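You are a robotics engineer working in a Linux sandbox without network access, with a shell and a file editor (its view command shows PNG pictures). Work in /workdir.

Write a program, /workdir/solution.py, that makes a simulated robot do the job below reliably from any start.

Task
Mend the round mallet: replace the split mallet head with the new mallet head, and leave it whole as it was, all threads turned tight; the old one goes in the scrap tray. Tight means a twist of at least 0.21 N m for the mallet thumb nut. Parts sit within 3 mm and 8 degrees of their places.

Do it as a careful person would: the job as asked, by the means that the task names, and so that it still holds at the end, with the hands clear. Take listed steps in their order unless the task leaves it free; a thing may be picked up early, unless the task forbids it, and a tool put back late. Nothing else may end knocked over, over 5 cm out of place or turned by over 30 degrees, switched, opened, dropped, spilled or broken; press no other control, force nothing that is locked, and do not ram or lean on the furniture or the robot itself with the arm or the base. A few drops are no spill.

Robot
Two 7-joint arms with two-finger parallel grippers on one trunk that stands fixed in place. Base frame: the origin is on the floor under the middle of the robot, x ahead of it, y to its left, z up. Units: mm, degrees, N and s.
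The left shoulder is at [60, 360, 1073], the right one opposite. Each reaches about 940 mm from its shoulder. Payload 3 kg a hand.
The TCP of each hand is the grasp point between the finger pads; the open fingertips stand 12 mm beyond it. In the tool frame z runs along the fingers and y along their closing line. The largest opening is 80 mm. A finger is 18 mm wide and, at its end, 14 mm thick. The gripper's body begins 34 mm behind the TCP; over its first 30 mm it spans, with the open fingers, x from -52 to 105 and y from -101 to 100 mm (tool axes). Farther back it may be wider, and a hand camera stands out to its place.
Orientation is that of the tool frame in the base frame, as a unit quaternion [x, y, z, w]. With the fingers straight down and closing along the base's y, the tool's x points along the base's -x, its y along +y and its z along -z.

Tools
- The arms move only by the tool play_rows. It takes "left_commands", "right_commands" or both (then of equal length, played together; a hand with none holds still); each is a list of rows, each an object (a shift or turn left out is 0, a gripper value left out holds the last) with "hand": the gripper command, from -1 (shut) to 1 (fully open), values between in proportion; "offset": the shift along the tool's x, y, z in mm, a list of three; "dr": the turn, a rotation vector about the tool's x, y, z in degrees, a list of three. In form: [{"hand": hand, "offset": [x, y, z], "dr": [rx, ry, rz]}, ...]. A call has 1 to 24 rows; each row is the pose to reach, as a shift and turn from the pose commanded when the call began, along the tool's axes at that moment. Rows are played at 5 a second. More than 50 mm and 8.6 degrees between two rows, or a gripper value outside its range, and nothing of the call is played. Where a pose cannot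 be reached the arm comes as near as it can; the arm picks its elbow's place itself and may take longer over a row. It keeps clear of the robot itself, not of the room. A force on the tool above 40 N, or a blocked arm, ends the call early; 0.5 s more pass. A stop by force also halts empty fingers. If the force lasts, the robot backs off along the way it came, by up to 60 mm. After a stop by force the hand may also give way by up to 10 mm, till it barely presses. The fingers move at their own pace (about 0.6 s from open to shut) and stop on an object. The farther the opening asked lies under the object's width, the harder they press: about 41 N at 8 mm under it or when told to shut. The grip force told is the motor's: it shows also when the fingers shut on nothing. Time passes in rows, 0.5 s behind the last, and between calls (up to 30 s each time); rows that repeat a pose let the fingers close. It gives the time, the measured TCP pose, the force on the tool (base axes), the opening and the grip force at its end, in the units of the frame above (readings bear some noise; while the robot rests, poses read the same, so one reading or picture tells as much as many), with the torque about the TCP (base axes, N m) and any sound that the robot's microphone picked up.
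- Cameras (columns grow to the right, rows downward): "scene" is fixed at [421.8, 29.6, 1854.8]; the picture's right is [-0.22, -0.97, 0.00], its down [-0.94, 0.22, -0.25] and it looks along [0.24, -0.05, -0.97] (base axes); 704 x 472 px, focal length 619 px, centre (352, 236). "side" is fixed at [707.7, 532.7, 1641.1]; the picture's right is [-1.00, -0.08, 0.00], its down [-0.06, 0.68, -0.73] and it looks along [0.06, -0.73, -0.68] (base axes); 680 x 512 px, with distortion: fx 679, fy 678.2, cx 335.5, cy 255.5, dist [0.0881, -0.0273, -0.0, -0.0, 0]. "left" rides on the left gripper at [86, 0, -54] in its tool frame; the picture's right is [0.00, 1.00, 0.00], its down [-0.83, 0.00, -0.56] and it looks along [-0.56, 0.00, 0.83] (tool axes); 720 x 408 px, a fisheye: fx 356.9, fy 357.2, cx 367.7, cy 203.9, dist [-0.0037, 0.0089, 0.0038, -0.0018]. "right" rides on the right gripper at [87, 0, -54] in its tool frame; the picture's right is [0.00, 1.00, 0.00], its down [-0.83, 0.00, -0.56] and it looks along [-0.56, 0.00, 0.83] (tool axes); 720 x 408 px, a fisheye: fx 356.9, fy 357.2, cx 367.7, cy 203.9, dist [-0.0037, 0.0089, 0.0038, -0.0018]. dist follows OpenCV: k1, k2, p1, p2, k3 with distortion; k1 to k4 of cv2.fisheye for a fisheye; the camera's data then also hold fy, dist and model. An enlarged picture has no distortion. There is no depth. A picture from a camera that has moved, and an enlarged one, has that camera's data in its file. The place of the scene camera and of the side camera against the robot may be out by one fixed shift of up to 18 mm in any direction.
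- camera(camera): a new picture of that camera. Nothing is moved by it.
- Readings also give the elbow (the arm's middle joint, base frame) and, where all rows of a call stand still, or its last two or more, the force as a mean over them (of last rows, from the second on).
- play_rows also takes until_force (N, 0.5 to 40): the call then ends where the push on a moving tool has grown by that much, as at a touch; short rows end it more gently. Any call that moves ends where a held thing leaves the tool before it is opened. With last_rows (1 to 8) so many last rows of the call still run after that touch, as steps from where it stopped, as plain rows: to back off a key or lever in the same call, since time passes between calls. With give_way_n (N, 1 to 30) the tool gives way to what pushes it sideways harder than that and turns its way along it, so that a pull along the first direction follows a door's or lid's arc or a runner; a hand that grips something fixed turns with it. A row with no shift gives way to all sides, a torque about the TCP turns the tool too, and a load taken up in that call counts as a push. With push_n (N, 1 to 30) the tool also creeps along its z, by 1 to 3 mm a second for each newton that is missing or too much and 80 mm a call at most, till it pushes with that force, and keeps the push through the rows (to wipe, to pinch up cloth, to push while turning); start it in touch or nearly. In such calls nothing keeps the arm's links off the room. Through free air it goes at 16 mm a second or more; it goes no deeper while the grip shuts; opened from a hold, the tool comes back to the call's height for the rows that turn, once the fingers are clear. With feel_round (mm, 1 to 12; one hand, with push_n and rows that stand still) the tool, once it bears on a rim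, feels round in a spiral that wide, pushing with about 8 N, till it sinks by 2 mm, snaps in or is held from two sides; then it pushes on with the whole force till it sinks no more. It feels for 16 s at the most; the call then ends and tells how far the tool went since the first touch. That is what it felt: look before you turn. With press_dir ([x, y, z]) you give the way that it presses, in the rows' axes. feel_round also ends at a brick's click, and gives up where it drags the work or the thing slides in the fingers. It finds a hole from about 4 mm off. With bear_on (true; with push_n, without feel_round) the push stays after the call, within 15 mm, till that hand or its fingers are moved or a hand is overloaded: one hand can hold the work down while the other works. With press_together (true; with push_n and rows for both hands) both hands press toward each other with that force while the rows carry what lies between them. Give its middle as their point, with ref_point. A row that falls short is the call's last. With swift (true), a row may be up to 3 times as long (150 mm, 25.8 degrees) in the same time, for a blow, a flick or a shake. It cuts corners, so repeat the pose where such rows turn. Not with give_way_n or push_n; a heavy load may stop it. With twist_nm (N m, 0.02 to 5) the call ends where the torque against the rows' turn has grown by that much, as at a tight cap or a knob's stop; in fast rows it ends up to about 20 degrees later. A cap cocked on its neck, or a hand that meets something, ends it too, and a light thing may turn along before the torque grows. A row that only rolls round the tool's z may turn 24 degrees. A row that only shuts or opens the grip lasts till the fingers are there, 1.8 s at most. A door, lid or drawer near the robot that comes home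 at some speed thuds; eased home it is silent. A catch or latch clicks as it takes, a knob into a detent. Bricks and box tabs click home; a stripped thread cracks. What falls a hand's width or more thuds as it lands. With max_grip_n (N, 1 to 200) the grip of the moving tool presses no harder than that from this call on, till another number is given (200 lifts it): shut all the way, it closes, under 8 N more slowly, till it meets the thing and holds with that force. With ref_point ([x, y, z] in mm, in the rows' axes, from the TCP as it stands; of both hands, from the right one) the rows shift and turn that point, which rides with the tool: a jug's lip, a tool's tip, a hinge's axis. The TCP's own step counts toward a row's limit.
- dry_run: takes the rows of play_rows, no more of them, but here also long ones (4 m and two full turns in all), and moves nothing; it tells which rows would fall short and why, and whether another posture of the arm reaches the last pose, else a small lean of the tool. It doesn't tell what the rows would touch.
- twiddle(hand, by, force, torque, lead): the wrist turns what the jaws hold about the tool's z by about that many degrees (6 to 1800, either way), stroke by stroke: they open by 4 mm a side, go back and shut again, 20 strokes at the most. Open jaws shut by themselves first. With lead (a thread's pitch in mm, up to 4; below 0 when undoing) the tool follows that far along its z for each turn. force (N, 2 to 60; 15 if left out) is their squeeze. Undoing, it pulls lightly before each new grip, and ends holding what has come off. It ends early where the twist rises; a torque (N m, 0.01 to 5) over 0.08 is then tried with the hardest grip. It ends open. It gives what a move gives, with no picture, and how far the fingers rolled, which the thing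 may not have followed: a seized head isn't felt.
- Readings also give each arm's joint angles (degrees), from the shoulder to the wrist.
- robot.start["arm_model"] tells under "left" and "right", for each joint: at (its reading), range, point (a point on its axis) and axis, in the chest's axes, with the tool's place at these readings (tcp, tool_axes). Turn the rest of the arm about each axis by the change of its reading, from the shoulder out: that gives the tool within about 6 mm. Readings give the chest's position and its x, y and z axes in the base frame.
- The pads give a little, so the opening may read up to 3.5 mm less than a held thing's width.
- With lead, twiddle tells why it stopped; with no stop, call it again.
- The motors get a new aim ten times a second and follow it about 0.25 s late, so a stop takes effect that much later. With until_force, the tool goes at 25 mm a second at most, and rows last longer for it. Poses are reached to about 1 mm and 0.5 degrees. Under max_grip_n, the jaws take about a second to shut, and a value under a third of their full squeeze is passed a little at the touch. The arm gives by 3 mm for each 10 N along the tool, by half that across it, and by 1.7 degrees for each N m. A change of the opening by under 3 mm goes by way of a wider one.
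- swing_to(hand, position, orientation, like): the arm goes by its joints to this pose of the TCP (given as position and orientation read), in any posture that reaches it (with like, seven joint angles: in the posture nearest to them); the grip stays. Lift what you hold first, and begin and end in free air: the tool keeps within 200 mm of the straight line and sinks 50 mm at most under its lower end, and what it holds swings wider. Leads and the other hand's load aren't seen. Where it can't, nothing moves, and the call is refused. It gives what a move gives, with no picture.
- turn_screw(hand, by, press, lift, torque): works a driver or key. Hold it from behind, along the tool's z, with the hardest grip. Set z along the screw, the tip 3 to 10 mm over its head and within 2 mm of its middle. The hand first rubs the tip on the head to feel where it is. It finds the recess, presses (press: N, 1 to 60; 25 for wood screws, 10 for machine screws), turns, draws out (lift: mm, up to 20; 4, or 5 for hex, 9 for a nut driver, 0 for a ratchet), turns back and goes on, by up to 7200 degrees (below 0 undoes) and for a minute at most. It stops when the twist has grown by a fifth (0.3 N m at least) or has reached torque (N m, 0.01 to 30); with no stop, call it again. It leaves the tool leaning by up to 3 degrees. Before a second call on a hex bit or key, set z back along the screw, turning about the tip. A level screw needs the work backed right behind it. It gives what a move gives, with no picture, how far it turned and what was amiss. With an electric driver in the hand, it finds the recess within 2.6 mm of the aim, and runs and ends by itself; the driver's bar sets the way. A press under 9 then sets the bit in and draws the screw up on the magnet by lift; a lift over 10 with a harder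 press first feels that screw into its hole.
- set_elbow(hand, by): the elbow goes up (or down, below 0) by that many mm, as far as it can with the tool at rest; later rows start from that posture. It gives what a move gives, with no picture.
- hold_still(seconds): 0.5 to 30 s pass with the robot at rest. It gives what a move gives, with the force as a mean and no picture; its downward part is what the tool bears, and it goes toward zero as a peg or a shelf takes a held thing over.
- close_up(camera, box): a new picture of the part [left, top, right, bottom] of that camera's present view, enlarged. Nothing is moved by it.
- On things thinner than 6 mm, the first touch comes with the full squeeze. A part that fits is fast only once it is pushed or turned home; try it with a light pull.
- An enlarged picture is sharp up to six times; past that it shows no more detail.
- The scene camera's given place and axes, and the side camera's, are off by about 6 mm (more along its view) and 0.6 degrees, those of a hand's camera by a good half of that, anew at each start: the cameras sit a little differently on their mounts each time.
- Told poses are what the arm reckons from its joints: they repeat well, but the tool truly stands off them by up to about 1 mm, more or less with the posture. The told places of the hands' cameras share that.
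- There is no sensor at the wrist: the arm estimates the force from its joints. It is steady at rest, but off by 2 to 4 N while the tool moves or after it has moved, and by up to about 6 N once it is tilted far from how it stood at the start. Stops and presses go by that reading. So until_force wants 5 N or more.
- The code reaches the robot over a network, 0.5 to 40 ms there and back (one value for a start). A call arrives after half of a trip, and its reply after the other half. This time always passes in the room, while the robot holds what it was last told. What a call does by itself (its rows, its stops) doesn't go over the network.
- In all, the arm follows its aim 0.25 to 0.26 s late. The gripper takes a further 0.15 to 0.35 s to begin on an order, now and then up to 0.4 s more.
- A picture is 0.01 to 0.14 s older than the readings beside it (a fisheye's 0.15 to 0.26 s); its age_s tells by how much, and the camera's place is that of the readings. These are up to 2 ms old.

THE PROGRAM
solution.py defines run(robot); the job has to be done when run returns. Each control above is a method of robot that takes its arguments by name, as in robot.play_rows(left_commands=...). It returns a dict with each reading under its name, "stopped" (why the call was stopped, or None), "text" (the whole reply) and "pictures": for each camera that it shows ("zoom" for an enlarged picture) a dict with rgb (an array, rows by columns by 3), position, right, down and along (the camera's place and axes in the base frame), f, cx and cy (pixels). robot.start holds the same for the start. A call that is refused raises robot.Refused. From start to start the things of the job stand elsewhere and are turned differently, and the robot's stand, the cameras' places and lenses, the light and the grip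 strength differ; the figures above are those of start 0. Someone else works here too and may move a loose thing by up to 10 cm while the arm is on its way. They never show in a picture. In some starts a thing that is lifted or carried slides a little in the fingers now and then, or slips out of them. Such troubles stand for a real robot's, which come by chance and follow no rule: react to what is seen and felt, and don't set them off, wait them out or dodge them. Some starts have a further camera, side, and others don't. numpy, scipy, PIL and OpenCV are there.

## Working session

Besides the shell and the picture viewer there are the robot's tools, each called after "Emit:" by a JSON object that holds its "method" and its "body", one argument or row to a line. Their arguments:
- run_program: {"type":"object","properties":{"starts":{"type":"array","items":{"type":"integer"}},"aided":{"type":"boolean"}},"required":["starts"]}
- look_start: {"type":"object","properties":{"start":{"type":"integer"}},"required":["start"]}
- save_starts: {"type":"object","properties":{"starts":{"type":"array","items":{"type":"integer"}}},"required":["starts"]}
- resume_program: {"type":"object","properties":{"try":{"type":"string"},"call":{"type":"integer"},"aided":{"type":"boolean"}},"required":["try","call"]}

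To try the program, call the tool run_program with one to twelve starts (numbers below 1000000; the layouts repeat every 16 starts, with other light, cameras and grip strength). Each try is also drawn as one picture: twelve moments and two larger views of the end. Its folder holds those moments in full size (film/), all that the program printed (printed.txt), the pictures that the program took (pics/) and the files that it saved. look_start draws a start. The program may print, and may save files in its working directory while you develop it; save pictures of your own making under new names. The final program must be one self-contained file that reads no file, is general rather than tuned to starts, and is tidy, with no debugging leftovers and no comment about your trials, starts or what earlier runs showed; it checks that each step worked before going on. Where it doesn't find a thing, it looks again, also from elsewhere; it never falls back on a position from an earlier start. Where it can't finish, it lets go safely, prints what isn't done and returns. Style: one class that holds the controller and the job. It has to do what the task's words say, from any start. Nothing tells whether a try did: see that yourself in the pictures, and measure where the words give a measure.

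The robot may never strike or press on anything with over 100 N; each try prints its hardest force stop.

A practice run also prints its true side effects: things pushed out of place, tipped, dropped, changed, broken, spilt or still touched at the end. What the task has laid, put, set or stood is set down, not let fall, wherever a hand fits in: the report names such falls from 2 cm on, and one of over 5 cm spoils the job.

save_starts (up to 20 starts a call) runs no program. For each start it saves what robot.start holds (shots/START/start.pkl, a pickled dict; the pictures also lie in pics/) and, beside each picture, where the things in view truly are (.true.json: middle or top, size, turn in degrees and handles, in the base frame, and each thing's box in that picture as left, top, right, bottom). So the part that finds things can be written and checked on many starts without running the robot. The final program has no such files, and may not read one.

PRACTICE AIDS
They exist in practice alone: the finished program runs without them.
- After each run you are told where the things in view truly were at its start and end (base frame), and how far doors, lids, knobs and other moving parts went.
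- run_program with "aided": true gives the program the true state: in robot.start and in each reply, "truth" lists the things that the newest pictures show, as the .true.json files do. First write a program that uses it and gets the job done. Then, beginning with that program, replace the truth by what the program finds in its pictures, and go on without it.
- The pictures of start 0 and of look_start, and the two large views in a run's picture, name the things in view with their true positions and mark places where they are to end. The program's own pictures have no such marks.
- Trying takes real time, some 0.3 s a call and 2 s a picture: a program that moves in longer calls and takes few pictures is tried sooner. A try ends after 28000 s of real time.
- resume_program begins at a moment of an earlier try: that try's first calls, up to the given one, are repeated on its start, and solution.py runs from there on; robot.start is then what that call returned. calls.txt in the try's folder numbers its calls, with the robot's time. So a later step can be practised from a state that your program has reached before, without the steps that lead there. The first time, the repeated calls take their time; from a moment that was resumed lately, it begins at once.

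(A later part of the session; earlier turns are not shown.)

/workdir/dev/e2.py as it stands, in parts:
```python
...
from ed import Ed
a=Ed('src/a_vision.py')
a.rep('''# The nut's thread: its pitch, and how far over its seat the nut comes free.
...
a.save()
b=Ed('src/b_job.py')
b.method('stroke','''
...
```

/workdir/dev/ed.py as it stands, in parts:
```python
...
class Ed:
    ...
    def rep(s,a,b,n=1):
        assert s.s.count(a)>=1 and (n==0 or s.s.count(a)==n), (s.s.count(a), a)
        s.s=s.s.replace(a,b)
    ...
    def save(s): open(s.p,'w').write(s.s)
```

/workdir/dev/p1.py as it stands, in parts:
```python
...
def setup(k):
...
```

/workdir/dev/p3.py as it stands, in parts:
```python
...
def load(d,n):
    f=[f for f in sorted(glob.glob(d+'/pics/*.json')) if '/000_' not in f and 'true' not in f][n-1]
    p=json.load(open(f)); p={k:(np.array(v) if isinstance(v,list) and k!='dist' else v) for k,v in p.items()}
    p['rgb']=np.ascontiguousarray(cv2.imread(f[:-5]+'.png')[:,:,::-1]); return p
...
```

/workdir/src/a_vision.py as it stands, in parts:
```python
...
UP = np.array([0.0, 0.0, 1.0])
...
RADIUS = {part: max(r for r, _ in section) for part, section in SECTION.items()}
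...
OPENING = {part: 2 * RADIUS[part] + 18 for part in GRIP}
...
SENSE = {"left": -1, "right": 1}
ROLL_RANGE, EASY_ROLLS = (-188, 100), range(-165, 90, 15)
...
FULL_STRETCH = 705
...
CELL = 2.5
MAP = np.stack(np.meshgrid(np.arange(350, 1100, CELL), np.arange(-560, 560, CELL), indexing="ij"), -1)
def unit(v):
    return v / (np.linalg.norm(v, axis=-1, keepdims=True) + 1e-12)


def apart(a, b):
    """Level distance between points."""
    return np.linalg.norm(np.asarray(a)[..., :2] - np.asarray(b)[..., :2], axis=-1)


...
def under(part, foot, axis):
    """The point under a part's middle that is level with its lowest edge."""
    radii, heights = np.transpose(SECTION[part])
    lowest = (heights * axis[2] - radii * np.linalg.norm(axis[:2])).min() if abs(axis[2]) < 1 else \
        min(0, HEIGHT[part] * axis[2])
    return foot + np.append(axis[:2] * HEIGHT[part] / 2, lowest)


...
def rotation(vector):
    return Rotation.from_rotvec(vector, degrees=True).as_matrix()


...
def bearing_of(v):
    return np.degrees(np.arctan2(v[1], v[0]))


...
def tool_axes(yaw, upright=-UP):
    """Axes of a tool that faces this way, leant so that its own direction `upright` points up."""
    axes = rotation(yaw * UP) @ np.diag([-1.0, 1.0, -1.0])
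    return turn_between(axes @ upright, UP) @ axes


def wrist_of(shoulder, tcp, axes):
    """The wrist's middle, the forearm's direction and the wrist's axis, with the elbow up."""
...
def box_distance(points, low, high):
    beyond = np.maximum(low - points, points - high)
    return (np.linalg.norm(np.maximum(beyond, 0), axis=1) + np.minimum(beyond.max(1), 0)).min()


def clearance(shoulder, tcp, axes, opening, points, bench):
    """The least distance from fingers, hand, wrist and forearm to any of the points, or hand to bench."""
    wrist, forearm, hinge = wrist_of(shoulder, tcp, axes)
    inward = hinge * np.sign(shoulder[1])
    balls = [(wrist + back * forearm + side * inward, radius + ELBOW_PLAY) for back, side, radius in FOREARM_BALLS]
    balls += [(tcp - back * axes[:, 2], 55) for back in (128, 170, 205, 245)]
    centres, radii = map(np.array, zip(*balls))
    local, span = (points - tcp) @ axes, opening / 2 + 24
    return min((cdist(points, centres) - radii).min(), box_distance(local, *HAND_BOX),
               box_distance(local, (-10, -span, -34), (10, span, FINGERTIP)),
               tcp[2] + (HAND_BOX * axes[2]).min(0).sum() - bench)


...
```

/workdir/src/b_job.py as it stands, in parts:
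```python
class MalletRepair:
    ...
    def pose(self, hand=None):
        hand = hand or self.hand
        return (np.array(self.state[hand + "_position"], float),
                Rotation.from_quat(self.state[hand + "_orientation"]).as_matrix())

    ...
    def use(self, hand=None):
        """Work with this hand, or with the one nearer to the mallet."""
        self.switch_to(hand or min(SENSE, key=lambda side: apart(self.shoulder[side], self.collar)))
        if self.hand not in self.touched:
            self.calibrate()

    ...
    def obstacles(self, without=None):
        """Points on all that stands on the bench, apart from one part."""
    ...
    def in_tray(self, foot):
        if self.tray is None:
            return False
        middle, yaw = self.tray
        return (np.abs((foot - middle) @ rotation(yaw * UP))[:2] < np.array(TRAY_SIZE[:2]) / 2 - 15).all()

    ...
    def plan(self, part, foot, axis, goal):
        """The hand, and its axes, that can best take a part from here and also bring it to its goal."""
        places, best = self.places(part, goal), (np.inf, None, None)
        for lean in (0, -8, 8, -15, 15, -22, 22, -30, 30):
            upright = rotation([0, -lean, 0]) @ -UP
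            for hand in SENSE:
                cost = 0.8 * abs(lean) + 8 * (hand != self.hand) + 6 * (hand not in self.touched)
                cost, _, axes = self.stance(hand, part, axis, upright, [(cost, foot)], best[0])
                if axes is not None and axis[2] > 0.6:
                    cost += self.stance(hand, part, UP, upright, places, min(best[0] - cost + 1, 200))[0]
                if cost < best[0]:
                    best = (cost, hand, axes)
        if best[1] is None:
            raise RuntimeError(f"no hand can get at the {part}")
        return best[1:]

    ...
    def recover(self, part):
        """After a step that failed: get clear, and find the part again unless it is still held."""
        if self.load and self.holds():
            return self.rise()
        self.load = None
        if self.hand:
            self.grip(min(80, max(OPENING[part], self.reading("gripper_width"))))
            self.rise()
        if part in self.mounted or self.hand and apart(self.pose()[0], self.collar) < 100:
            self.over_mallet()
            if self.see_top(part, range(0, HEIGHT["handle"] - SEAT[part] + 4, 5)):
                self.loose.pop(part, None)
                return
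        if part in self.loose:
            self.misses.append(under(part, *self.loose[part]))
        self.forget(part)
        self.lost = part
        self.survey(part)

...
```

```bash
cd /workdir && python dev/slips.py 'runs/024_*' 'runs/017_*' 'runs/019_*' | cut -c1-170; python dev/slips.py 'runs/028_*' | cut -c1-170 | head -60
```

```text
017_start11 nut bench          hand 448 from mallet z1141 lands 454 from mallet,   9 from hand, z844 tilt 90 | 
017_start11 nut bench          hand 459 from mallet z909 lands 454 from mallet,   6 from hand, z844 tilt 90 | pick the nut is not where it was')
017_start11 nut bench          hand 459 from mallet z910 lands 454 from mallet,   6 from hand, z844 tilt 90 | pick the nut is not where it was')
017_start11 nut bench          hand 459 from mallet z908 lands 454 from mallet,   5 from hand, z844 tilt 90 | pick the nut is not where it was')
017_start11 nut bench          hand 458 from mallet z913 lands 454 from mallet,   3 from hand, z844 tilt 90 | pick the nut is not where it was')
017_start2 nut bench          hand 628 from mallet z0 lands 143 from mallet, 724 from hand, z895 tilt 1 | 
017_start2 washer bench       hand 628 from mallet z0 lands 246 from mallet, 611 from hand, z895 tilt 0 | 
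017_start2 hoop bench         hand 628 from mallet z0 lands 155 from mallet, 664 from hand, z1097 tilt 0 | 
017_start2 split head tray    hand 628 from mallet z0 lands 253 from mallet, 873 from hand, z899 tilt 1 | 
017_start2 new head mallet    hand 628 from mallet z0 lands   1 from mallet, 628 from hand, z1089 tilt 0 | 
017_start2 nut mallet         hand   2 from mallet z1110 lands   0 from mallet,   2 from hand, z1050 tilt 0 | tighten the nut does not sit on the washer')
017_start2 nut mallet         hand   1 from mallet z1110 lands   0 from mallet,   1 from hand, z1050 tilt 0 | tighten the nut does not sit on the washer')
017_start3 nut bench          hand 145 from mallet z1141 lands 150 from mallet,   7 from hand, z844 tilt 90 | 
017_start3 nut bench          hand 154 from mallet z909 lands 150 from mallet,   4 from hand, z844 tilt 90 | pick the nut is not where it was')
017_start3 nut bench          hand 152 from mallet z909 lands 150 from mallet,   2 from hand, z844 tilt 90 | pick the nut is not where it was')
017_start3 nut bench          hand 152 from mallet z909 lands 150 from mallet,   1 from hand, z844 tilt 90 | pick the nut is not where it was')
017_start3 nut bench          hand 151 from mallet z910 lands 150 from mallet,   1 from hand, z844 tilt 90 | pick the nut is not where it was')
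019_start10 nut bench          hand 186 from mallet z907 lands 186 from mallet,   0 from hand, z850 tilt 180 | 
019_start10 nut bench          hand 145 from mallet z1110 lands 148 from mallet,  19 from hand, z850 tilt 180 | carry stopped in row 12 (left hand): the held thing left t
019_start10 washer bench       hand 134 from mallet z864 lands 133 from mallet,   1 from hand, z850 tilt 180 | 
019_start10 washer bench       hand 565 from mallet z0 lands 133 from mallet, 609 from hand, z850 tilt 180 | plan no hand can get at the washer')
019_start10 washer bench       hand 565 from mallet z0 lands 133 from mallet, 609 from hand, z850 tilt 180 | plan no hand can get at the washer')
019_start10 washer bench       hand 565 from mallet z0 lands 133 from mallet, 609 from hand, z850 tilt 180 | plan no hand can get at the washer')
019_start10 washer bench       hand 565 from mallet z0 lands 133 from mallet, 609 from hand, z850 tilt 180 | plan no hand can get at the washer')
019_start12 nut bench          hand 144 from mallet z865 lands 147 from mallet,   2 from hand, z850 tilt 180 | 
019_start12 washer bench       hand 245 from mallet z864 lands 245 from mallet,   0 from hand, z850 tilt 180 | 
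019_start12 hoop bench         hand 190 from mallet z864 lands 190 from mallet,   0 from hand, z850 tilt 180 | 
019_start12 split head tray    hand 189 from mallet z924 lands 263 from mallet,  73 from hand, z850 tilt 0 | 
019_start12 new head mallet    hand 385 from mallet z924 lands 393 from mallet,  31 from hand, z850 tilt 0 | 
019_start15 nut bench          hand 304 from mallet z864 lands 304 from mallet,   0 from hand, z850 tilt 180 | 
019_start15 washer bench       hand 358 from mallet z863 lands 357 from mallet,   1 from hand, z850 tilt 180 | 
019_start15 washer bench       hand 363 from mallet z905 lands 308 from mallet,  96 from hand, z850 tilt 180 | pick the washer is not where it was')
019_start15 hoop bench         hand 155 from mallet z863 lands 156 from mallet,   1 from hand, z850 tilt 180 | 
019_start15 hoop bench         hand 357 from mallet z897 lands 357 from mallet,   2 from hand, z850 tilt 0 | set_down stopped in row 2 (left hand): the held thing left t
019_start15 hoop bench         hand 358 from mallet z1109 lands 360 from mallet,   1 from hand, z850 tilt 0 | set_down stopped in row 1 (left hand): the held thing left t
019_start15 split head tray    hand 415 from mallet z923 lands 484 from mallet,  73 from hand, z850 tilt 0 | 
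019_start15 new head mallet    hand 414 from mallet z923 lands 478 from mallet,  75 from hand, z850 tilt 0 | 
019_start2 nut bench          hand 370 from mallet z864 lands 370 from mallet,   0 from hand, z850 tilt 180 | 
019_start2 washer bench       hand 368 from mallet z865 lands 369 from mallet,   0 from hand, z850 tilt 180 | 
019_start2 hoop bench         hand 155 from mallet z864 lands 155 from mallet,   0 from hand, z850 tilt 180 | 
019_start2 split head tray    hand 158 from mallet z924 lands 223 from mallet,  72 from hand, z850 tilt 0 | 
019_start2 new head mallet    hand 120 from mallet z924 lands  97 from mallet,  31 from hand, z850 tilt 0 | 
024_start103 washer bench       hand 145 from mallet z909 lands 144 from mallet,   1 from hand, z850 tilt 0 | set_down stopped in row 12 (left hand): the held thing left 
024_start103 washer bench       hand 145 from mallet z1111 lands 144 from mallet,   1 from hand, z850 tilt 0 | carry stopped in row 14 (left hand): the held thing left th
024_start103 washer bench       hand 145 from mallet z1049 lands 143 from mallet,   1 from hand, z850 tilt 0 | carry stopped in row 12 (left hand): the held thing left th
024_start104 nut mallet         hand 132 from mallet z905 lands 209 from mallet,  87 from hand, z850 tilt 0 | pick the nut is not where it was')
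024_start107 hoop mallet        hand 303 from mallet z907 lands 285 from mallet,  76 from hand, z850 tilt 0 | pick the hoop is not where it was')
024_start109 hoop mallet        hand 199 from mallet z1049 lands 203 from mallet,   4 from hand, z850 tilt 0 | carry stopped in row 12 (left hand): the held thing left th
028_start112 washer bench       hand 143 from mallet z1110 lands   1 from mallet, 142 from hand, z1038 tilt 0 | set_down drop')
028_start112 washer bench       hand  78 from mallet z1242 lands   1 from mallet,  79 from hand, z1038 tilt 0 | plan no hand can get at the washer')
028_start112 hoop bench         hand   2 from mallet z1109 lands   1 from mallet,   3 from hand, z1024 tilt 0 | set_down drop')
028_start112 new head mallet    hand   0 from mallet z1159  | slide_on drop')
028_start113 washer bench       hand   3 from mallet z1110 lands   1 from mallet,   2 from hand, z1038 tilt 0 | set_down drop')
028_start113 hoop bench         hand   1 from mallet z1110 lands   0 from mallet,   1 from hand, z1024 tilt 0 | set_down drop')
028_start113 split head tray    hand 144 from mallet z1161 lands 300 from mallet, 156 from hand, z850 tilt 0 | set_down drop')
028_start113 split head tray    hand 669 from mallet z0 lands 300 from mallet, 968 from hand, z850 tilt 0 | plan no hand can get at the split head')
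028_start113 split head tray    hand 669 from mallet z0 lands 300 from mallet, 968 from hand, z850 tilt 0 | plan no hand can get at the split head')
028_start113 split head tray    hand 669 from mallet z0 lands 300 from mallet, 968 from hand, z850 tilt 0 | plan no hand can get at the split head')
028_start113 split head tray    hand 235 from mallet z1242 lands 300 from mallet, 442 from hand, z850 tilt 0 | plan no hand can get at the split head')
028_start114 washer bench       hand 143 from mallet z1110 lands 222 from mallet,  91 from hand, z850 tilt 0 | set_down drop')
028_start114 hoop bench         hand   2 from mallet z1110 lands   0 from mallet,   2 from hand, z1024 tilt 0 | set_down drop')
028_start114 split head tray    hand 143 from mallet z1159 lands   0 from mallet, 143 from hand, z966 tilt 0 | set_down drop')
028_start114 split head tray    hand 628 from mallet z0 lands   0 from mallet, 628 from hand, z966 tilt 0 | plan no hand can get at the split head')
028_start114 split head tray    hand 430 from mallet z1243 lands   0 from mallet, 430 from hand, z966 tilt 0 | plan no hand can get at the split head')
028_start114 split head tray    hand 628 from mallet z0 lands   0 from mallet, 628 from hand, z966 tilt 0 | plan no hand can get at the split head')
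028_start114 split head tray    hand 173 from mallet z1242 lands   0 from mallet, 173 from hand, z966 tilt 0 | plan no hand can get at the split head')
028_start115 nut bench          hand   0 from mallet z1111 lands 108 from mallet, 108 from hand, z850 tilt 180 | set_down drop')
028_start115 hoop bench         hand 144 from mallet z1110  | set_down drop')
028_start116 nut bench          hand 144 from mallet z1111 lands  69 from mallet,  74 from hand, z847 tilt 15 | set_down drop')
028_start116 nut bench          hand 133 from mallet z1110 lands 1541 from mallet, 1473 from hand, z0 tilt 180 | carry stopped in row 5 (right hand): the held thing left 
028_start116 nut bench          hand 166 from mallet z907 lands 1541 from mallet, 1396 from hand, z0 tilt 180 | pick the nut is not where it was')
028_start116 nut bench          hand 153 from mallet z908 lands 1541 from mallet, 1454 from hand, z0 tilt 180 | pick the nut is not where it was')
028_start116 nut bench          hand 170 from mallet z1243 lands 1541 from mallet, 1430 from hand, z0 tilt 180 | plan no hand can get at the nut')
028_start117 new head mallet    hand   1 from mallet z1160 lands  94 from mallet,  95 from hand, z843 tilt 88 | slide_on drop')
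028_start117 new head mallet    hand 565 from mallet z0 lands  94 from mallet, 575 from hand, z843 tilt 88 | plan no hand can get at the new head')
028_start117 new head mallet    hand 565 from mallet z0 lands  94 from mallet, 575 from hand, z843 tilt 88 | plan no hand can get at the new head')
028_start117 new head mallet    hand 327 from mallet z920 lands  94 from mallet, 421 from hand, z843 tilt 88 | pick the new head is not where it was')
028_start117 new head mallet    hand 270 from mallet z1243 lands  94 from mallet, 364 from hand, z843 tilt 88 | plan no hand can get at the new head')
028_start118 hoop bench         hand   1 from mallet z1110 lands   0 from mallet,   1 from hand, z1024 tilt 0 | set_down drop')
028_start118 new head mallet    hand   1 from mallet z1160 lands 698 from mallet, 699 from hand, z835 tilt 85 | slide_on drop')
028_start118 new head mallet    hand 293 from mallet z1243 lands 720 from mallet, 429 from hand, z844 tilt 85 | plan no hand can get at the new head')
028_start118 new head mallet    hand 628 from mallet z0 lands 720 from mallet, 975 from hand, z844 tilt 85 | plan no hand can get at the new head')
028_start118 new head mallet    hand 241 from mallet z1243 lands 720 from mallet, 532 from hand, z844 tilt 85 | plan no hand can get at the new head')
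028_start118 new head mallet    hand 293 from mallet z1242 lands 720 from mallet, 428 from hand, z844 tilt 85 | plan no hand can get at the new head')
028_start119 new head mallet    hand   1 from mallet z1159  | slide_on drop')
028_start120 washer bench       hand 145 from mallet z1111 lands   0 from mallet, 145 from hand, z1038 tilt 0 | set_down drop')
028_start120 washer bench       hand 194 from mallet z1243 lands   0 from mallet, 194 from hand, z1038 tilt 0 | plan no hand can get at the washer')
028_start120 washer bench       hand  92 from mallet z1242 lands   0 from mallet,  92 from hand, z1038 tilt 0 | plan no hand can get at the washer')
028_start120 hoop bench         hand 143 from mallet z1109  | set_down drop')
028_start121 nut bench          hand 145 from mallet z1111 lands  65 from mallet, 123 from hand, z850 tilt 180 | set_down drop')
028_start121 washer bench       hand 144 from mallet z1110 lands   0 from mallet, 144 from hand, z1038 tilt 0 | set_down drop')
028_start121 washer bench       hand 565 from mallet z0 lands   0 from mallet, 565 from hand, z1038 tilt 0 | plan no hand can get at the washer')
028_start121 washer bench       hand  74 from mallet z1243 lands   0 from mallet,  74 from hand, z1038 tilt 0 | plan no hand can get at the washer')
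028_start121 hoop bench         hand   2 from mallet z1111 lands   0 from mallet,   2 from hand, z1024 tilt 0 | set_down drop')
028_start121 split head tray    hand 128 from mallet z1158 lands 237 from mallet, 110 from hand, z835 tilt 85 | set_down drop')
028_start121 split head tray    hand 565 from mallet z0 lands 237 from mallet, 802 from hand, z835 tilt 85 | plan no hand can get at the split head')
028_start121 split head tray    hand 212 from mallet z1244 lands 237 from mallet, 262 from hand, z835 tilt 85 | plan no hand can get at the split head')
028_start121 split head tray    hand 270 from mallet z1242 lands 237 from mallet, 324 from hand, z835 tilt 85 | plan no hand can get at the split head')
028_start121 split head tray    hand 565 from mallet z0 lands 237 from mallet, 802 from hand, z835 tilt 85 | plan no hand can get at the split head')
028_start122 nut bench          hand   2 from mallet z1110 lands 108 from mallet, 105 from hand, z850 tilt 0 | set_down drop')
028_start122 washer bench       hand 143 from mallet z1110 lands 103 from mallet,  40 from hand, z850 tilt 0 | set_down drop')
028_start122 washer bench       hand 370 from mallet z1111 lands 390 from mallet,  19 from hand, z850 tilt 0 | set_down stopped in row 1 (left hand): the held thing left 
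028_start122 hoop bench         hand 248 from mallet z1109 lands 199 from mallet,  55 from hand, z850 tilt 0 | carry stopped in row 9 (left hand): the held thing left the
028_start122 split head tray    hand   1 from mallet z1159 lands   0 from mallet,   1 from hand, z966 tilt 0 | set_down drop')
028_start122 new head mallet    hand   0 from mallet z1160 lands 181 from mallet, 181 from hand, z854 tilt 180 | slide_on drop')
028_start122 new head mallet    hand   1 from mallet z1161  | slide_on the new head is not in the fingers as it should be'
028_start123 washer bench       hand   0 from mallet z1110 lands   1 from mallet,   0 from hand, z1038 tilt 0 | set_down stopped in row 4 (left hand): the held thing left
028_start123 hoop bench         hand 144 from mallet z1110  | set_down drop')
```

```bash
cd /workdir && grep -n "" runs/028_start116/trace.txt | sed -n '/recover nut/,$p' | cut -c1-210 | head -70
```

```text
99: 128.1   > recover nut
100: 128.8     play r 1  [ 603.1 -269.2 1111. ] F [ 0.1  0.1 -0.1] Tz -0.17 w 79.9 g 0.1 q [   3   -1    6  114    0   67 -204] 
101: 128.8    > survey nut
102: 135.8     pic#13 call 63 scene wide 
103: 135.8     > look_at scene nut [ 580.  -197.5  850. ]
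104: 135.8      pic#14 call 64 scene zoom [(newhea,[556,-28],850),(brahoo,[565,-130],1024),(crowas,[565,-130],1038),(malnut,[581,-198],847,15),(splhea,[565,-130],966)]
105: 135.8      fit#14 1 [ 579.8 -195.7  850.4] d [-0.2  1.8  0.4] tilt [  4.9 -15.5] e0.74
106: 135.8      fit#14 1 [ 581.  -199.4  863.8] d [ 1.  -1.9 -0.2] tilt [2.  7.1] e0.50
107: 135.8      fit#14 1 [ 578.1 -193.6  864.3] d [ 5.1  3.9 -0.7] tilt [57.1 -2.2] e0.32
108: 135.8      fit#14 1 [ 569.3 -204.8  859.9] d [-4.6 -3.8 -5.2] tilt [43.5 32.4] e0.39
109: 135.8      fit#14 1 [ 574.2 -198.1  867.9] d [-2.3  5.5  2.9] tilt [27.3 48.3] e0.40
110: 135.8      fit#14 1 [ 577.8 -201.9  868.8] d [-2.2  2.6  3.8] tilt [ 2.4 55.3] e0.37
111: 135.8      fit#14 1 [ 580.7 -200.5  867.8] d [-2.8  3.   2.7] tilt [-26.7  49.1] e0.42
112: 135.8      fit#14 1 [ 578.4 -194.9  868. ] d [-7.7  6.1  3. ] tilt [-45.5  31.5] e0.36
113: 135.8      fit#14 1 [ 576.7 -197.1  867. ] d [-10.3   0.4   1.9] tilt [-56.  -1.] e0.37
114: 135.8      fit#14 1 [ 578.5 -194.2  867.4] d [-7.6 -0.2  2.4] tilt [-47.4 -30.4] e0.33
115: 135.8      fit#14 1 [ 586.9 -187.5  862.1] d [ 3.4  3.9 -3. ] tilt [-34.6 -44.1] e0.39
116: 135.8      fit#14 1 [ 578.3 -182.6  862.9] d [-1.7  7.9 -2.2] tilt [  5.3 -56.4] e0.49
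117: 135.8      fit#14 1 [ 572.4 -184.3  862.5] d [-4.1  7.2 -2.5] tilt [ 25.4 -50.6] e0.45
118: 135.8      fit#14 1 [ 579.2 -197.3  863. ] d [ 5.2 -3.3 -2. ] tilt [ 46.4 -32.5] e0.33
119: 135.8     < look_at (0.74,([ 579.3 -195.4  852.6],[ 0.1 -0.3  1. ])) cpu1.2
120: 135.8   > pick nut bench
121: 135.8    > plan nut [ 579.3 -195.4  852.6] [ 0.1 -0.3  1. ] bench
122: 135.8    < plan (right,yaw108/lean15.0) cpu1.0
123: 142.0    > look_round
124: 142.0     pic#15 call 66 right wide 
125: 142.0    < look_round False cpu1.3
126: 146.0    > look_at right nut [ 579.9 -197.3  850. ]
127: 146.0     pic#16 call 68 right zoom [(newhea,[556,-28],850),(brahoo,[565,-130],1024),(crowas,[565,-130],1038),(malnut,[581,-198],847,15),(splhea,[565,-130],966),(malhan,[565,-130],858)]
128: 146.0     fit#16 1 [ 580.  -195.8  852.8] d [0.1 1.5 2.8] tilt [  3.4 -14. ] e0.72
129: 146.0     fit#16 1 [ 579.3 -193.6  862.8] d [-0.6  3.6 -1.2] tilt [-2.5  1.8] e0.36
130: 146.0     fit#16 1 [ 568.9 -198.3  860.8] d [-4.  -1.  -4.3] tilt [56.9 -3.1] e0.28
131: 146.0     fit#16 1 [ 568.6 -206.2  864.3] d [-5.3 -5.5 -0.7] tilt [51.9 24.2] e0.33
132: 146.0     fit#16 1 [ 577.2 -207.1  861.5] d [ 0.8 -3.8 -3.6] tilt [21.4 53. ] e0.30
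133: 146.0     fit#16 1 [ 581.4 -207.5  861.7] d [ 1.5 -3.3 -3.3] tilt [-5.  56.9] e0.32
134: 146.0     fit#16 1 [ 584.  -207.4  861.8] d [ 0.6 -4.1 -3.3] tilt [-19.3  53.7] e0.35
135: 146.0     fit#16 1 [ 585.6 -203.2  863. ] d [-0.3 -2.4 -2. ] tilt [-34.9  39.7] e0.35
136: 146.0     fit#16 1 [ 583.1 -197.7  859.8] d [-3.8 -0.4 -5.3] tilt [-57.   -2.1] e0.26
137: 146.0     fit#16 1 [ 581.  -197.3  867.1] d [-5.  -3.5  2.1] tilt [-53.1 -19.9] e0.25
138: 146.0     fit#16 1 [ 583.2 -190.7  858.1] d [-0.2  0.5 -7. ] tilt [-22.4 -51.2] e0.37
139: 146.0     fit#16 1 [ 576.8 -186.1  863.6] d [-3.1  4.2 -1.4] tilt [ 16.9 -54.7] e0.42
140: 146.0     fit#16 1 [ 578.9 -192.4  860.7] d [ 2.5 -1.2 -4.3] tilt [ 16.2 -52. ] e0.39
141: 146.0     fit#16 1 [ 575.  -192.7  856.4] d [ 1.2  1.1 -8.6] tilt [ 40.1 -33.4] e0.38
142: 146.0    < look_at (0.72,([ 579.9 -195.3  852.3],[ 0.1 -0.2  1. ])) cpu1.7
143: 148.6    > feel_to [ 580.3 -197.   867.8] yaw107/lean15.0
144: 150.9      play r 9 {'until_force': 7} [ 580.9 -197.1  867.8] F [-1.6  0.4  1.5] Tz 0.0 w 48.0 g 0.1 q [  -6   20   21  128   14   36 -105] 
145: 152.5     play r 1  [ 580.9 -197.1  867.7] F [-1.4  0.5  1.7] Tz 0.0 w 29.3 g 45.6 q [  -6   20   21  128   14   36 -105] 
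146: 152.5   > set_down bench
147: 152.5    > carry bench
148: 157.7      play r 5  [ 599.8 -258.6 1110.9] F [-0.3  0.4  0.5] Tz 0.06 w 0.0 g 34.9 q [ -10   -1   20  113    1   68 -105] ['heard: thud, thud, thud', 'stopped in row 5 (right hand): the held thing left th
149: 157.7     !! carry RuntimeError('stopped in row 5 (right hand): the held thing left the tool; the commanded pose is now the measured one')
150: 157.7    !! set_down RuntimeError('stopped in row 5 (right hand): the held thing left the tool; the commanded pose is now the measured one')
151: 157.7   > recover nut
152: 159.1     play r 1  [ 599.8 -258.7 1110.9] F [-0.4  0.4  0.5] Tz 0.05 w 48.4 g 0.1 q [ -10   -1   20  113    1   68 -105] ['heard: thud']
153: 159.1    > survey nut
154: 163.0     pic#17 call 76 scene wide 
155: 163.0       set_elbow [  4 -29 -19 108  -9 100 -15]
156: 167.4     pic#18 call 79 left wide 
157: 167.4     > look_at left nut [ 650. -240.  850.]
158: 167.4      pic#19 call 80 left zoom [(newhea,[556,-28],850),(brahoo,[565,-130],1024),(crowas,[565,-130],1038),(malnut,[-465,-1277],0,180),(splhea,[565,-130],966),(malhan,[565,-130],858)]
159: 167.4      fit#19 1 [ 645.4 -236.3  848.9] d [-4.6  3.7 -1.1] tilt [7.1 4.7] e0.27
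160: 167.4      fit#19 1 [ 645.9 -234.6  862.7] d [-4.1  5.4 -1.3] tilt [ 1.3 -7.9] e0.26
161: 167.4      fit#19 1 [ 643.8 -239.6  866.2] d [0.8 0.4 1.2] tilt [57.  -4.2] e0.24
162: 167.4      fit#19 1 [ 652.7 -244.1  866.6] d [ 8.8 -0.6  1.5] tilt [49.  29.7] e0.35
163: 167.4      fit#19 1 [ 647.6 -245.4  865.4] d [1.1 0.7 0.4] tilt [24. 52.] e0.28
164: 167.4      fit#19 1 [ 646.8 -244.8  866.2] d [-3.2  2.2  1.2] tilt [ 7.  56.4] e0.26
165: 167.4      fit#19 1 [ 653.5 -249.7  866.9] d [ 0.  -3.6  1.9] tilt [-21.6  53. ] e0.27
166: 167.4      fit#19 1 [ 657.1 -247.8  864.4] d [ 1.  -4.3 -0.6] tilt [-46.   33.3] e0.23
167: 167.4      fit#19 1 [ 661.7 -241.4  864.3] d [ 4.7 -1.4 -0.8] tilt [-56.7   3.6] e0.24
168: 167.4      fit#19 1 [ 665.1 -232.1  863.9] d [ 9.1  4.4 -1.2] tilt [-50.3 -27.1] e0.30
```

View /workdir/runs/028_start116/film.png

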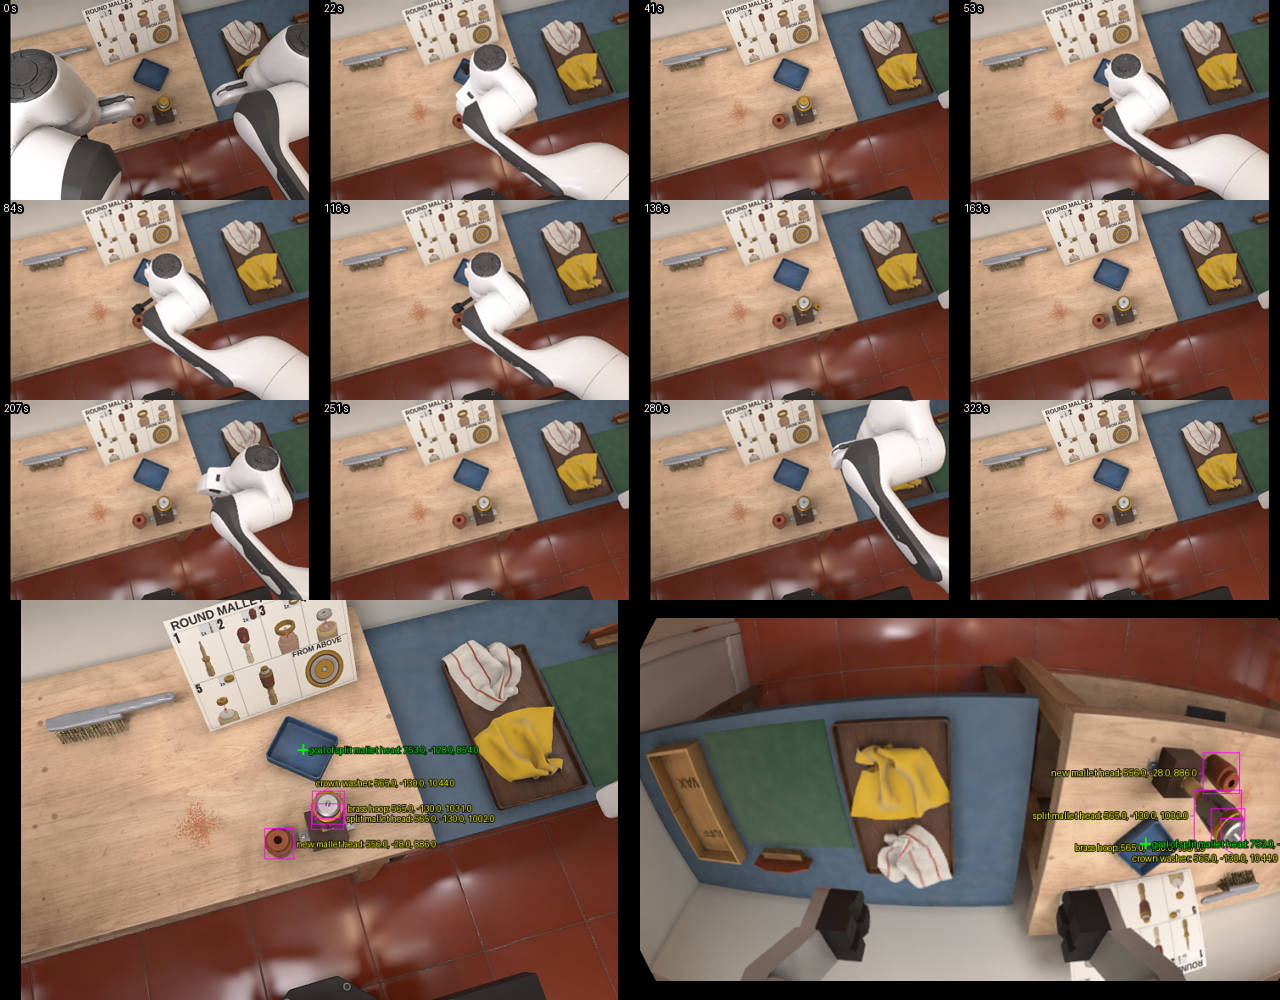

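```bash
cd /workdir && cp -r src src_v5 && cat > dev/p4.py <<'EOF'
import sys
sys.argv=sys.argv[:1]+sys.argv[1:]
exec(open('dev/p1.py').read().split("if __name__")[0])
from multiprocessing import Pool
def one(k):
    j,p=setup(k); rng=np.random.default_rng(k); res=[]
    base=dict(j.loose); j.touched={h:966 for h in SENSE}
    for kind,part,mounted,rr,n in [('nut','nut',4,(58,110),6),('hoop','hoop',2,(70,120),6),('up','split head',1,(70,260),6),('lie','split head',1,(75,260),10)]:
        j.mounted=["handle","split head","hoop","washer","nut"][:mounted]
        c=0
        while c<n:
            j.loose=dict(base)
            a=rng.uniform(0,2*np.pi); r=rng.uniform(*rr); pt=np.append(j.collar[:2]+r*np.array([np.cos(a),np.sin(a)]),850.)
            b=rng.uniform(0,2*np.pi); axis=np.array([np.cos(b),np.sin(b),0.06]) if kind=='lie' else UP
            axis=unit(axis) if kind=='lie' else UP
            cell=tuple(((pt[:2]-MAP[0,0])/CELL).astype(int))
            if cell[0]<0 or not j.on_bench[cell] or pt[0]<j.collar[0]-75: continue
            ob=j.obstacles(); ob=ob[(ob[:,2]<900)&(apart(ob,j.collar)>56)]
            if apart(ob,pt).min()<RADIUS[part]+(8 if kind=='lie' else 2) or j.in_tray(pt): continue
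            foot=pt-under(part,0,axis); j.loose[part]=(foot,axis); c+=1
            try: h,axes=j.plan(part,foot,axis,'bench' if 'head' not in part else 'tray'); lean=np.degrees(np.arccos(-axes[2,2])).round()
            except RuntimeError: lean=-1
            res.append((kind,r,lean,k,pt[0],pt[1],np.degrees(b)))
    return res
if __name__=='__main__':
    with Pool(8) as P: R_=sum(P.map(one,range(16)),[])
    for kind in ('nut','hoop','up','lie'):
        x=np.array([r[1:3] for r in R_ if r[0]==kind]); e=np.percentile(x[:,0],[0,25,50,75,100])
        print(kind,'ok %.2f'%(x[:,1]>=0).mean(),' '.join('r<%d:%.2f'%(b,(x[(x[:,0]>=a)&(x[:,0]<=b),1]>=0).mean()) for a,b in zip(e,e[1:])),dict(zip(*[list(map(int,v)) for v in np.unique(x[:,1],return_counts=True)])))
EOF
nproc; time OMP_NUM_THREADS=1 python dev/p4.py
```

```text
2/workdir/dev/p4.py:21: RuntimeWarning: invalid value encountered in arccos
  try: h,axes=j.plan(part,foot,axis,'bench' if 'head' not in part else 'tray'); lean=np.degrees(np.arccos(-axes[2,2])).round()
multiprocessing.pool.RemoteTraceback: 
"""
Traceback (most recent call last):
  File "/workdir/dev/p4.py", line 21, in one
    try: h,axes=j.plan(part,foot,axis,'bench' if 'head' not in part else 'tray'); lean=np.degrees(np.arccos(-axes[2,2])).round()
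                ~~~~~~^^^^^^^^^^^^^^^^^^^^^^^^^^^^^^^^^^^^^^^^^^^^^^^^^^^^^^^^^^
  File "<string>", line 942, in plan
  File "<string>", line 927, in stance
  File "<string>", line 410, in clearance
ValueError: zero-size array to reduction operation minimum which has no identity
"""

The above exception was the direct cause of the following exception:

Traceback (most recent call last):
  File "/workdir/dev/p4.py", line 26, in <module>
    with Pool(8) as P: R_=sum(P.map(one,range(16)),[])
                              ~~~~~^^^^^^^^^^^^^^^
ValueError: zero-size array to reduction operation minimum which has no identity

real	0m58.830s
user	1m54.698s
sys	0m0.897s
```

```bash
cd /workdir && cat > /tmp/e1.py <<'EOF'
import sys; sys.path.insert(0,'dev')
from ed import Ed
a=Ed('src/a_vision.py')
a.rep("np.minimum(beyond.max(1), 0)).min()","np.minimum(beyond.max(1), 0)).min(initial=np.inf)")
a.rep("(cdist(points, centres) - radii).min(),","(cdist(points, centres) - radii).min(initial=np.inf),")
a.save()
b=Ed('src/b_job.py')
b.rep('''        if part in self.mounted or self.hand and apart(self.pose()[0], self.collar) < 100:
''','''        if part == "nut" or "nut" not in self.mounted:
''')
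b.save()
EOF
python /tmp/e1.py; sed -i 's/with Pool(8)/with Pool(2)/; s/np.arccos(-axes\[2,2\])/np.arccos(min(1,-axes[2,2]))/' dev/p4.py; time OMP_NUM_THREADS=1 python dev/p4.py
```

```text
nut ok 0.50 r<71:0.29 r<78:0.67 r<92:0.42 r<109:0.62 {-1: 48, 8: 6, 15: 30, 22: 12}
hoop ok 0.67 r<79:0.46 r<90:0.79 r<100:0.75 r<119:0.67 {-1: 32, 0: 2, 8: 11, 15: 48, 22: 3}
up ok 0.99 r<99:1.00 r<154:1.00 r<216:1.00 r<259:0.96 {-1: 1, 0: 25, 8: 34, 15: 17, 22: 11, 30: 8}
lie ok 0.50 r<113:0.15 r<156:0.53 r<213:0.65 r<256:0.68 {-1: 80, 0: 43, 8: 18, 15: 19}
real	0m57.544s
user	1m50.526s
sys	0m0.542s
```

```bash
cd /workdir && cat >> dev/p4.py <<'EOF'
    pickle.dump(R_,open('dev/p4.pkl','wb'))
    import matplotlib; matplotlib.use('Agg')
EOF
sed -i '$ d' dev/p4.py; sed -i 's/res.append((kind,r,lean,k,pt\[0\],pt\[1\],np.degrees(b)))/res.append((kind,r,lean,k,pt[0],pt[1],np.degrees(b),np.degrees(a)))/' dev/p4.py
cat >> dev/p4.py <<'EOF'
    for kinds in (('nut','hoop'),('lie',)):
        x=np.array([(r[7],r[2]>=0) for r in R_ if r[0] in kinds]); b=((x[:,0]+22.5)%360//45).astype(int)
        print(kinds,' '.join('%d:%d/%d'%(45*i,x[b==i,1].sum(),(b==i).sum()) for i in range(8)))
EOF
sed -i 's/for lean in (0, -8, 8, -15, 15, -22, 22, -30, 30):/for lean in (0, -8, 8, -15, 15, -22, 22, -30, 30, -37, 37, -44, 44):/' src/b_job.py;  time OMP_NUM_THREADS=1 python dev/p4.py
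```

```text
nut ok 0.51 r<71:0.29 r<78:0.67 r<92:0.42 r<109:0.67 {-1: 47, 8: 6, 15: 29, 22: 12, 37: 1, 44: 1}
hoop ok 0.70 r<79:0.46 r<90:0.79 r<100:0.83 r<119:0.71 {-1: 29, 0: 2, 8: 11, 15: 47, 22: 3, 37: 3, 44: 1}
up ok 0.99 r<99:1.00 r<154:1.00 r<216:1.00 r<259:0.96 {-1: 1, 0: 25, 8: 34, 15: 17, 22: 11, 30: 6, 37: 2}
lie ok 0.50 r<113:0.15 r<156:0.53 r<213:0.65 r<256:0.68 {-1: 80, 0: 43, 8: 18, 15: 19}
('nut', 'hoop') 0:1/19 45:6/23 90:12/25 135:19/24 180:7/7 225:24/29 270:33/36 315:14/29
('lie',) 0:5/17 45:6/21 90:19/33 135:4/9 180:1/2 225:6/12 270:32/42 315:7/24
real	1m8.215s
user	2m10.135s
sys	0m0.494s
```

```bash
cd /workdir && ls runs/028_start116/pics | head -8; ls runs/028_start116/pics | wc -l; grep -h "< carry" runs/020_*/trace.txt | head -0; python - <<'EOF'
import re,glob,numpy as np
for d in sorted(glob.glob('runs/020_*')):
    t=open(d+'/trace.txt').read()
    c=np.array(re.search(r'malhan,\[([-\d]+),([-\d]+)',t).groups(),float)
    out=[]
    for m in re.finditer(r'< carry \[ *([-\d.]+) +([-\d.]+) +([-\d.]+) *\]',t):
        p=np.array(m.groups(),float)[:2]-c
        if np.linalg.norm(p)>10: out.append('%d@%d'%(np.linalg.norm(p),np.degrees(np.arctan2(p[1],p[0]))))
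    print(d[-3:],c,*out)
EOF
```

```text
000_left.json
000_left.png
000_right.json
000_right.png
000_scene.json
000_scene.png
000_side.json
000_side.png
150
100 [ 565. -130.] 134@-74 342@52 370@88 195@0
101 [565. -30.] 155@-95 235@38 357@48 357@48 136@-18
102 [ 615. -130.] 143@-65 145@86 155@-95 253@-29
103 [565. -30.] 155@-95 145@86 397@53 265@29
104 [615. -80.] 143@-65 369@59 370@88 217@-1
105 [565. -30.] 134@-74 195@87 370@88 135@1
106 [565.  20.] 145@86 357@48 370@88 209@15
107 [615.  20.] 170@86 382@56 304@46 157@-17
108 [565. -30.] 143@-65 149@76 396@84 202@-3
109 [615. -80.] 134@-74 134@-74 170@86 198@47 250@-29
110 [615. 120.] 145@86 186@30 391@61 251@-29
111 [565. -30.] 155@-56 130@-96 322@49 185@2
```

```bash
cd /workdir && cat > dev/p5.py <<'EOF'
import sys
exec(open('dev/p1.py').read().split("if __name__")[0])
from multiprocessing import Pool
R_=pickle.load(open('dev/p4.pkl','rb'))
def one(k):
    j,p=setup(k); out=[]; j.mounted=['handle']; base=dict(j.loose)
    for kind,r,lean,kk,x,y,b,a in R_:
        if kk!=k or kind!='lie': continue
        axis=unit(np.array([np.cos(np.radians(b)),np.sin(np.radians(b)),0.06])); part='split head'
        foot=np.array([x,y,850.])-under(part,0,axis); j.loose=dict(base); pts=j.obstacles(part); tcp=foot+36*axis
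        ok={}
        for hand in SENSE:
            s=j.shoulder[hand]; bearing=bearing_of(foot-s)
            for name,turn in (('fwd',0),('rev',180),('along',90),('along',-90)):
                yaw=b+turn; joint=(SENSE[hand]*(bearing-yaw)-ROLL_RANGE[0])%360+ROLL_RANGE[0]
                if joint>ROLL_RANGE[1]: continue
                for l in (0,-8,8,-15,15,-22,22,-30,30,-37,37,-44,44):
                  for side in (0,-15,15):
                    axes=tool_axes(yaw,rotation([side,0,0])@rotation([0,-l,0])@-UP)
                    if np.linalg.norm(wrist_of(s,tcp+50*UP,axes)[0]-s)>FULL_STRETCH: continue
                    if clearance(s,tcp,axes,OPENING[part] if name!='along' else 80,pts,850.)>1: ok.setdefault((name,abs(side)),set()).add(l)
        out.append((r,ok))
    return out
if __name__=='__main__':
    with Pool(2) as P: O=sum(P.map(one,range(16)),[])
    pickle.dump(O,open('dev/p5.pkl','wb'))
    def share(name,f): print(name,'%.2f'%np.mean([any(f(n,s,l) for (n,s),ls in ok.items() for l in ls) for r,ok in O]))
    share('now',lambda n,s,l:n=='fwd' and s==0 and abs(l)<=15)
    share('fwd any lean',lambda n,s,l:n=='fwd' and s==0)
    share('fwd any lean, side',lambda n,s,l:n=='fwd')
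    share('+rev any',lambda n,s,l:n!='along' and s==0)
    share('+rev any, side',lambda n,s,l:n!='along')
    share('+along',lambda n,s,l:s==0)
    share('all',lambda n,s,l:True)
EOF
time OMP_NUM_THREADS=1 python dev/p5.py
```

```text
now 0.50
fwd any lean 0.62
fwd any lean, side 0.68
+rev any 0.71
+rev any, side 0.78
+along 0.84
all 0.88
real	0m15.084s
user	0m28.891s
sys	0m0.348s
```

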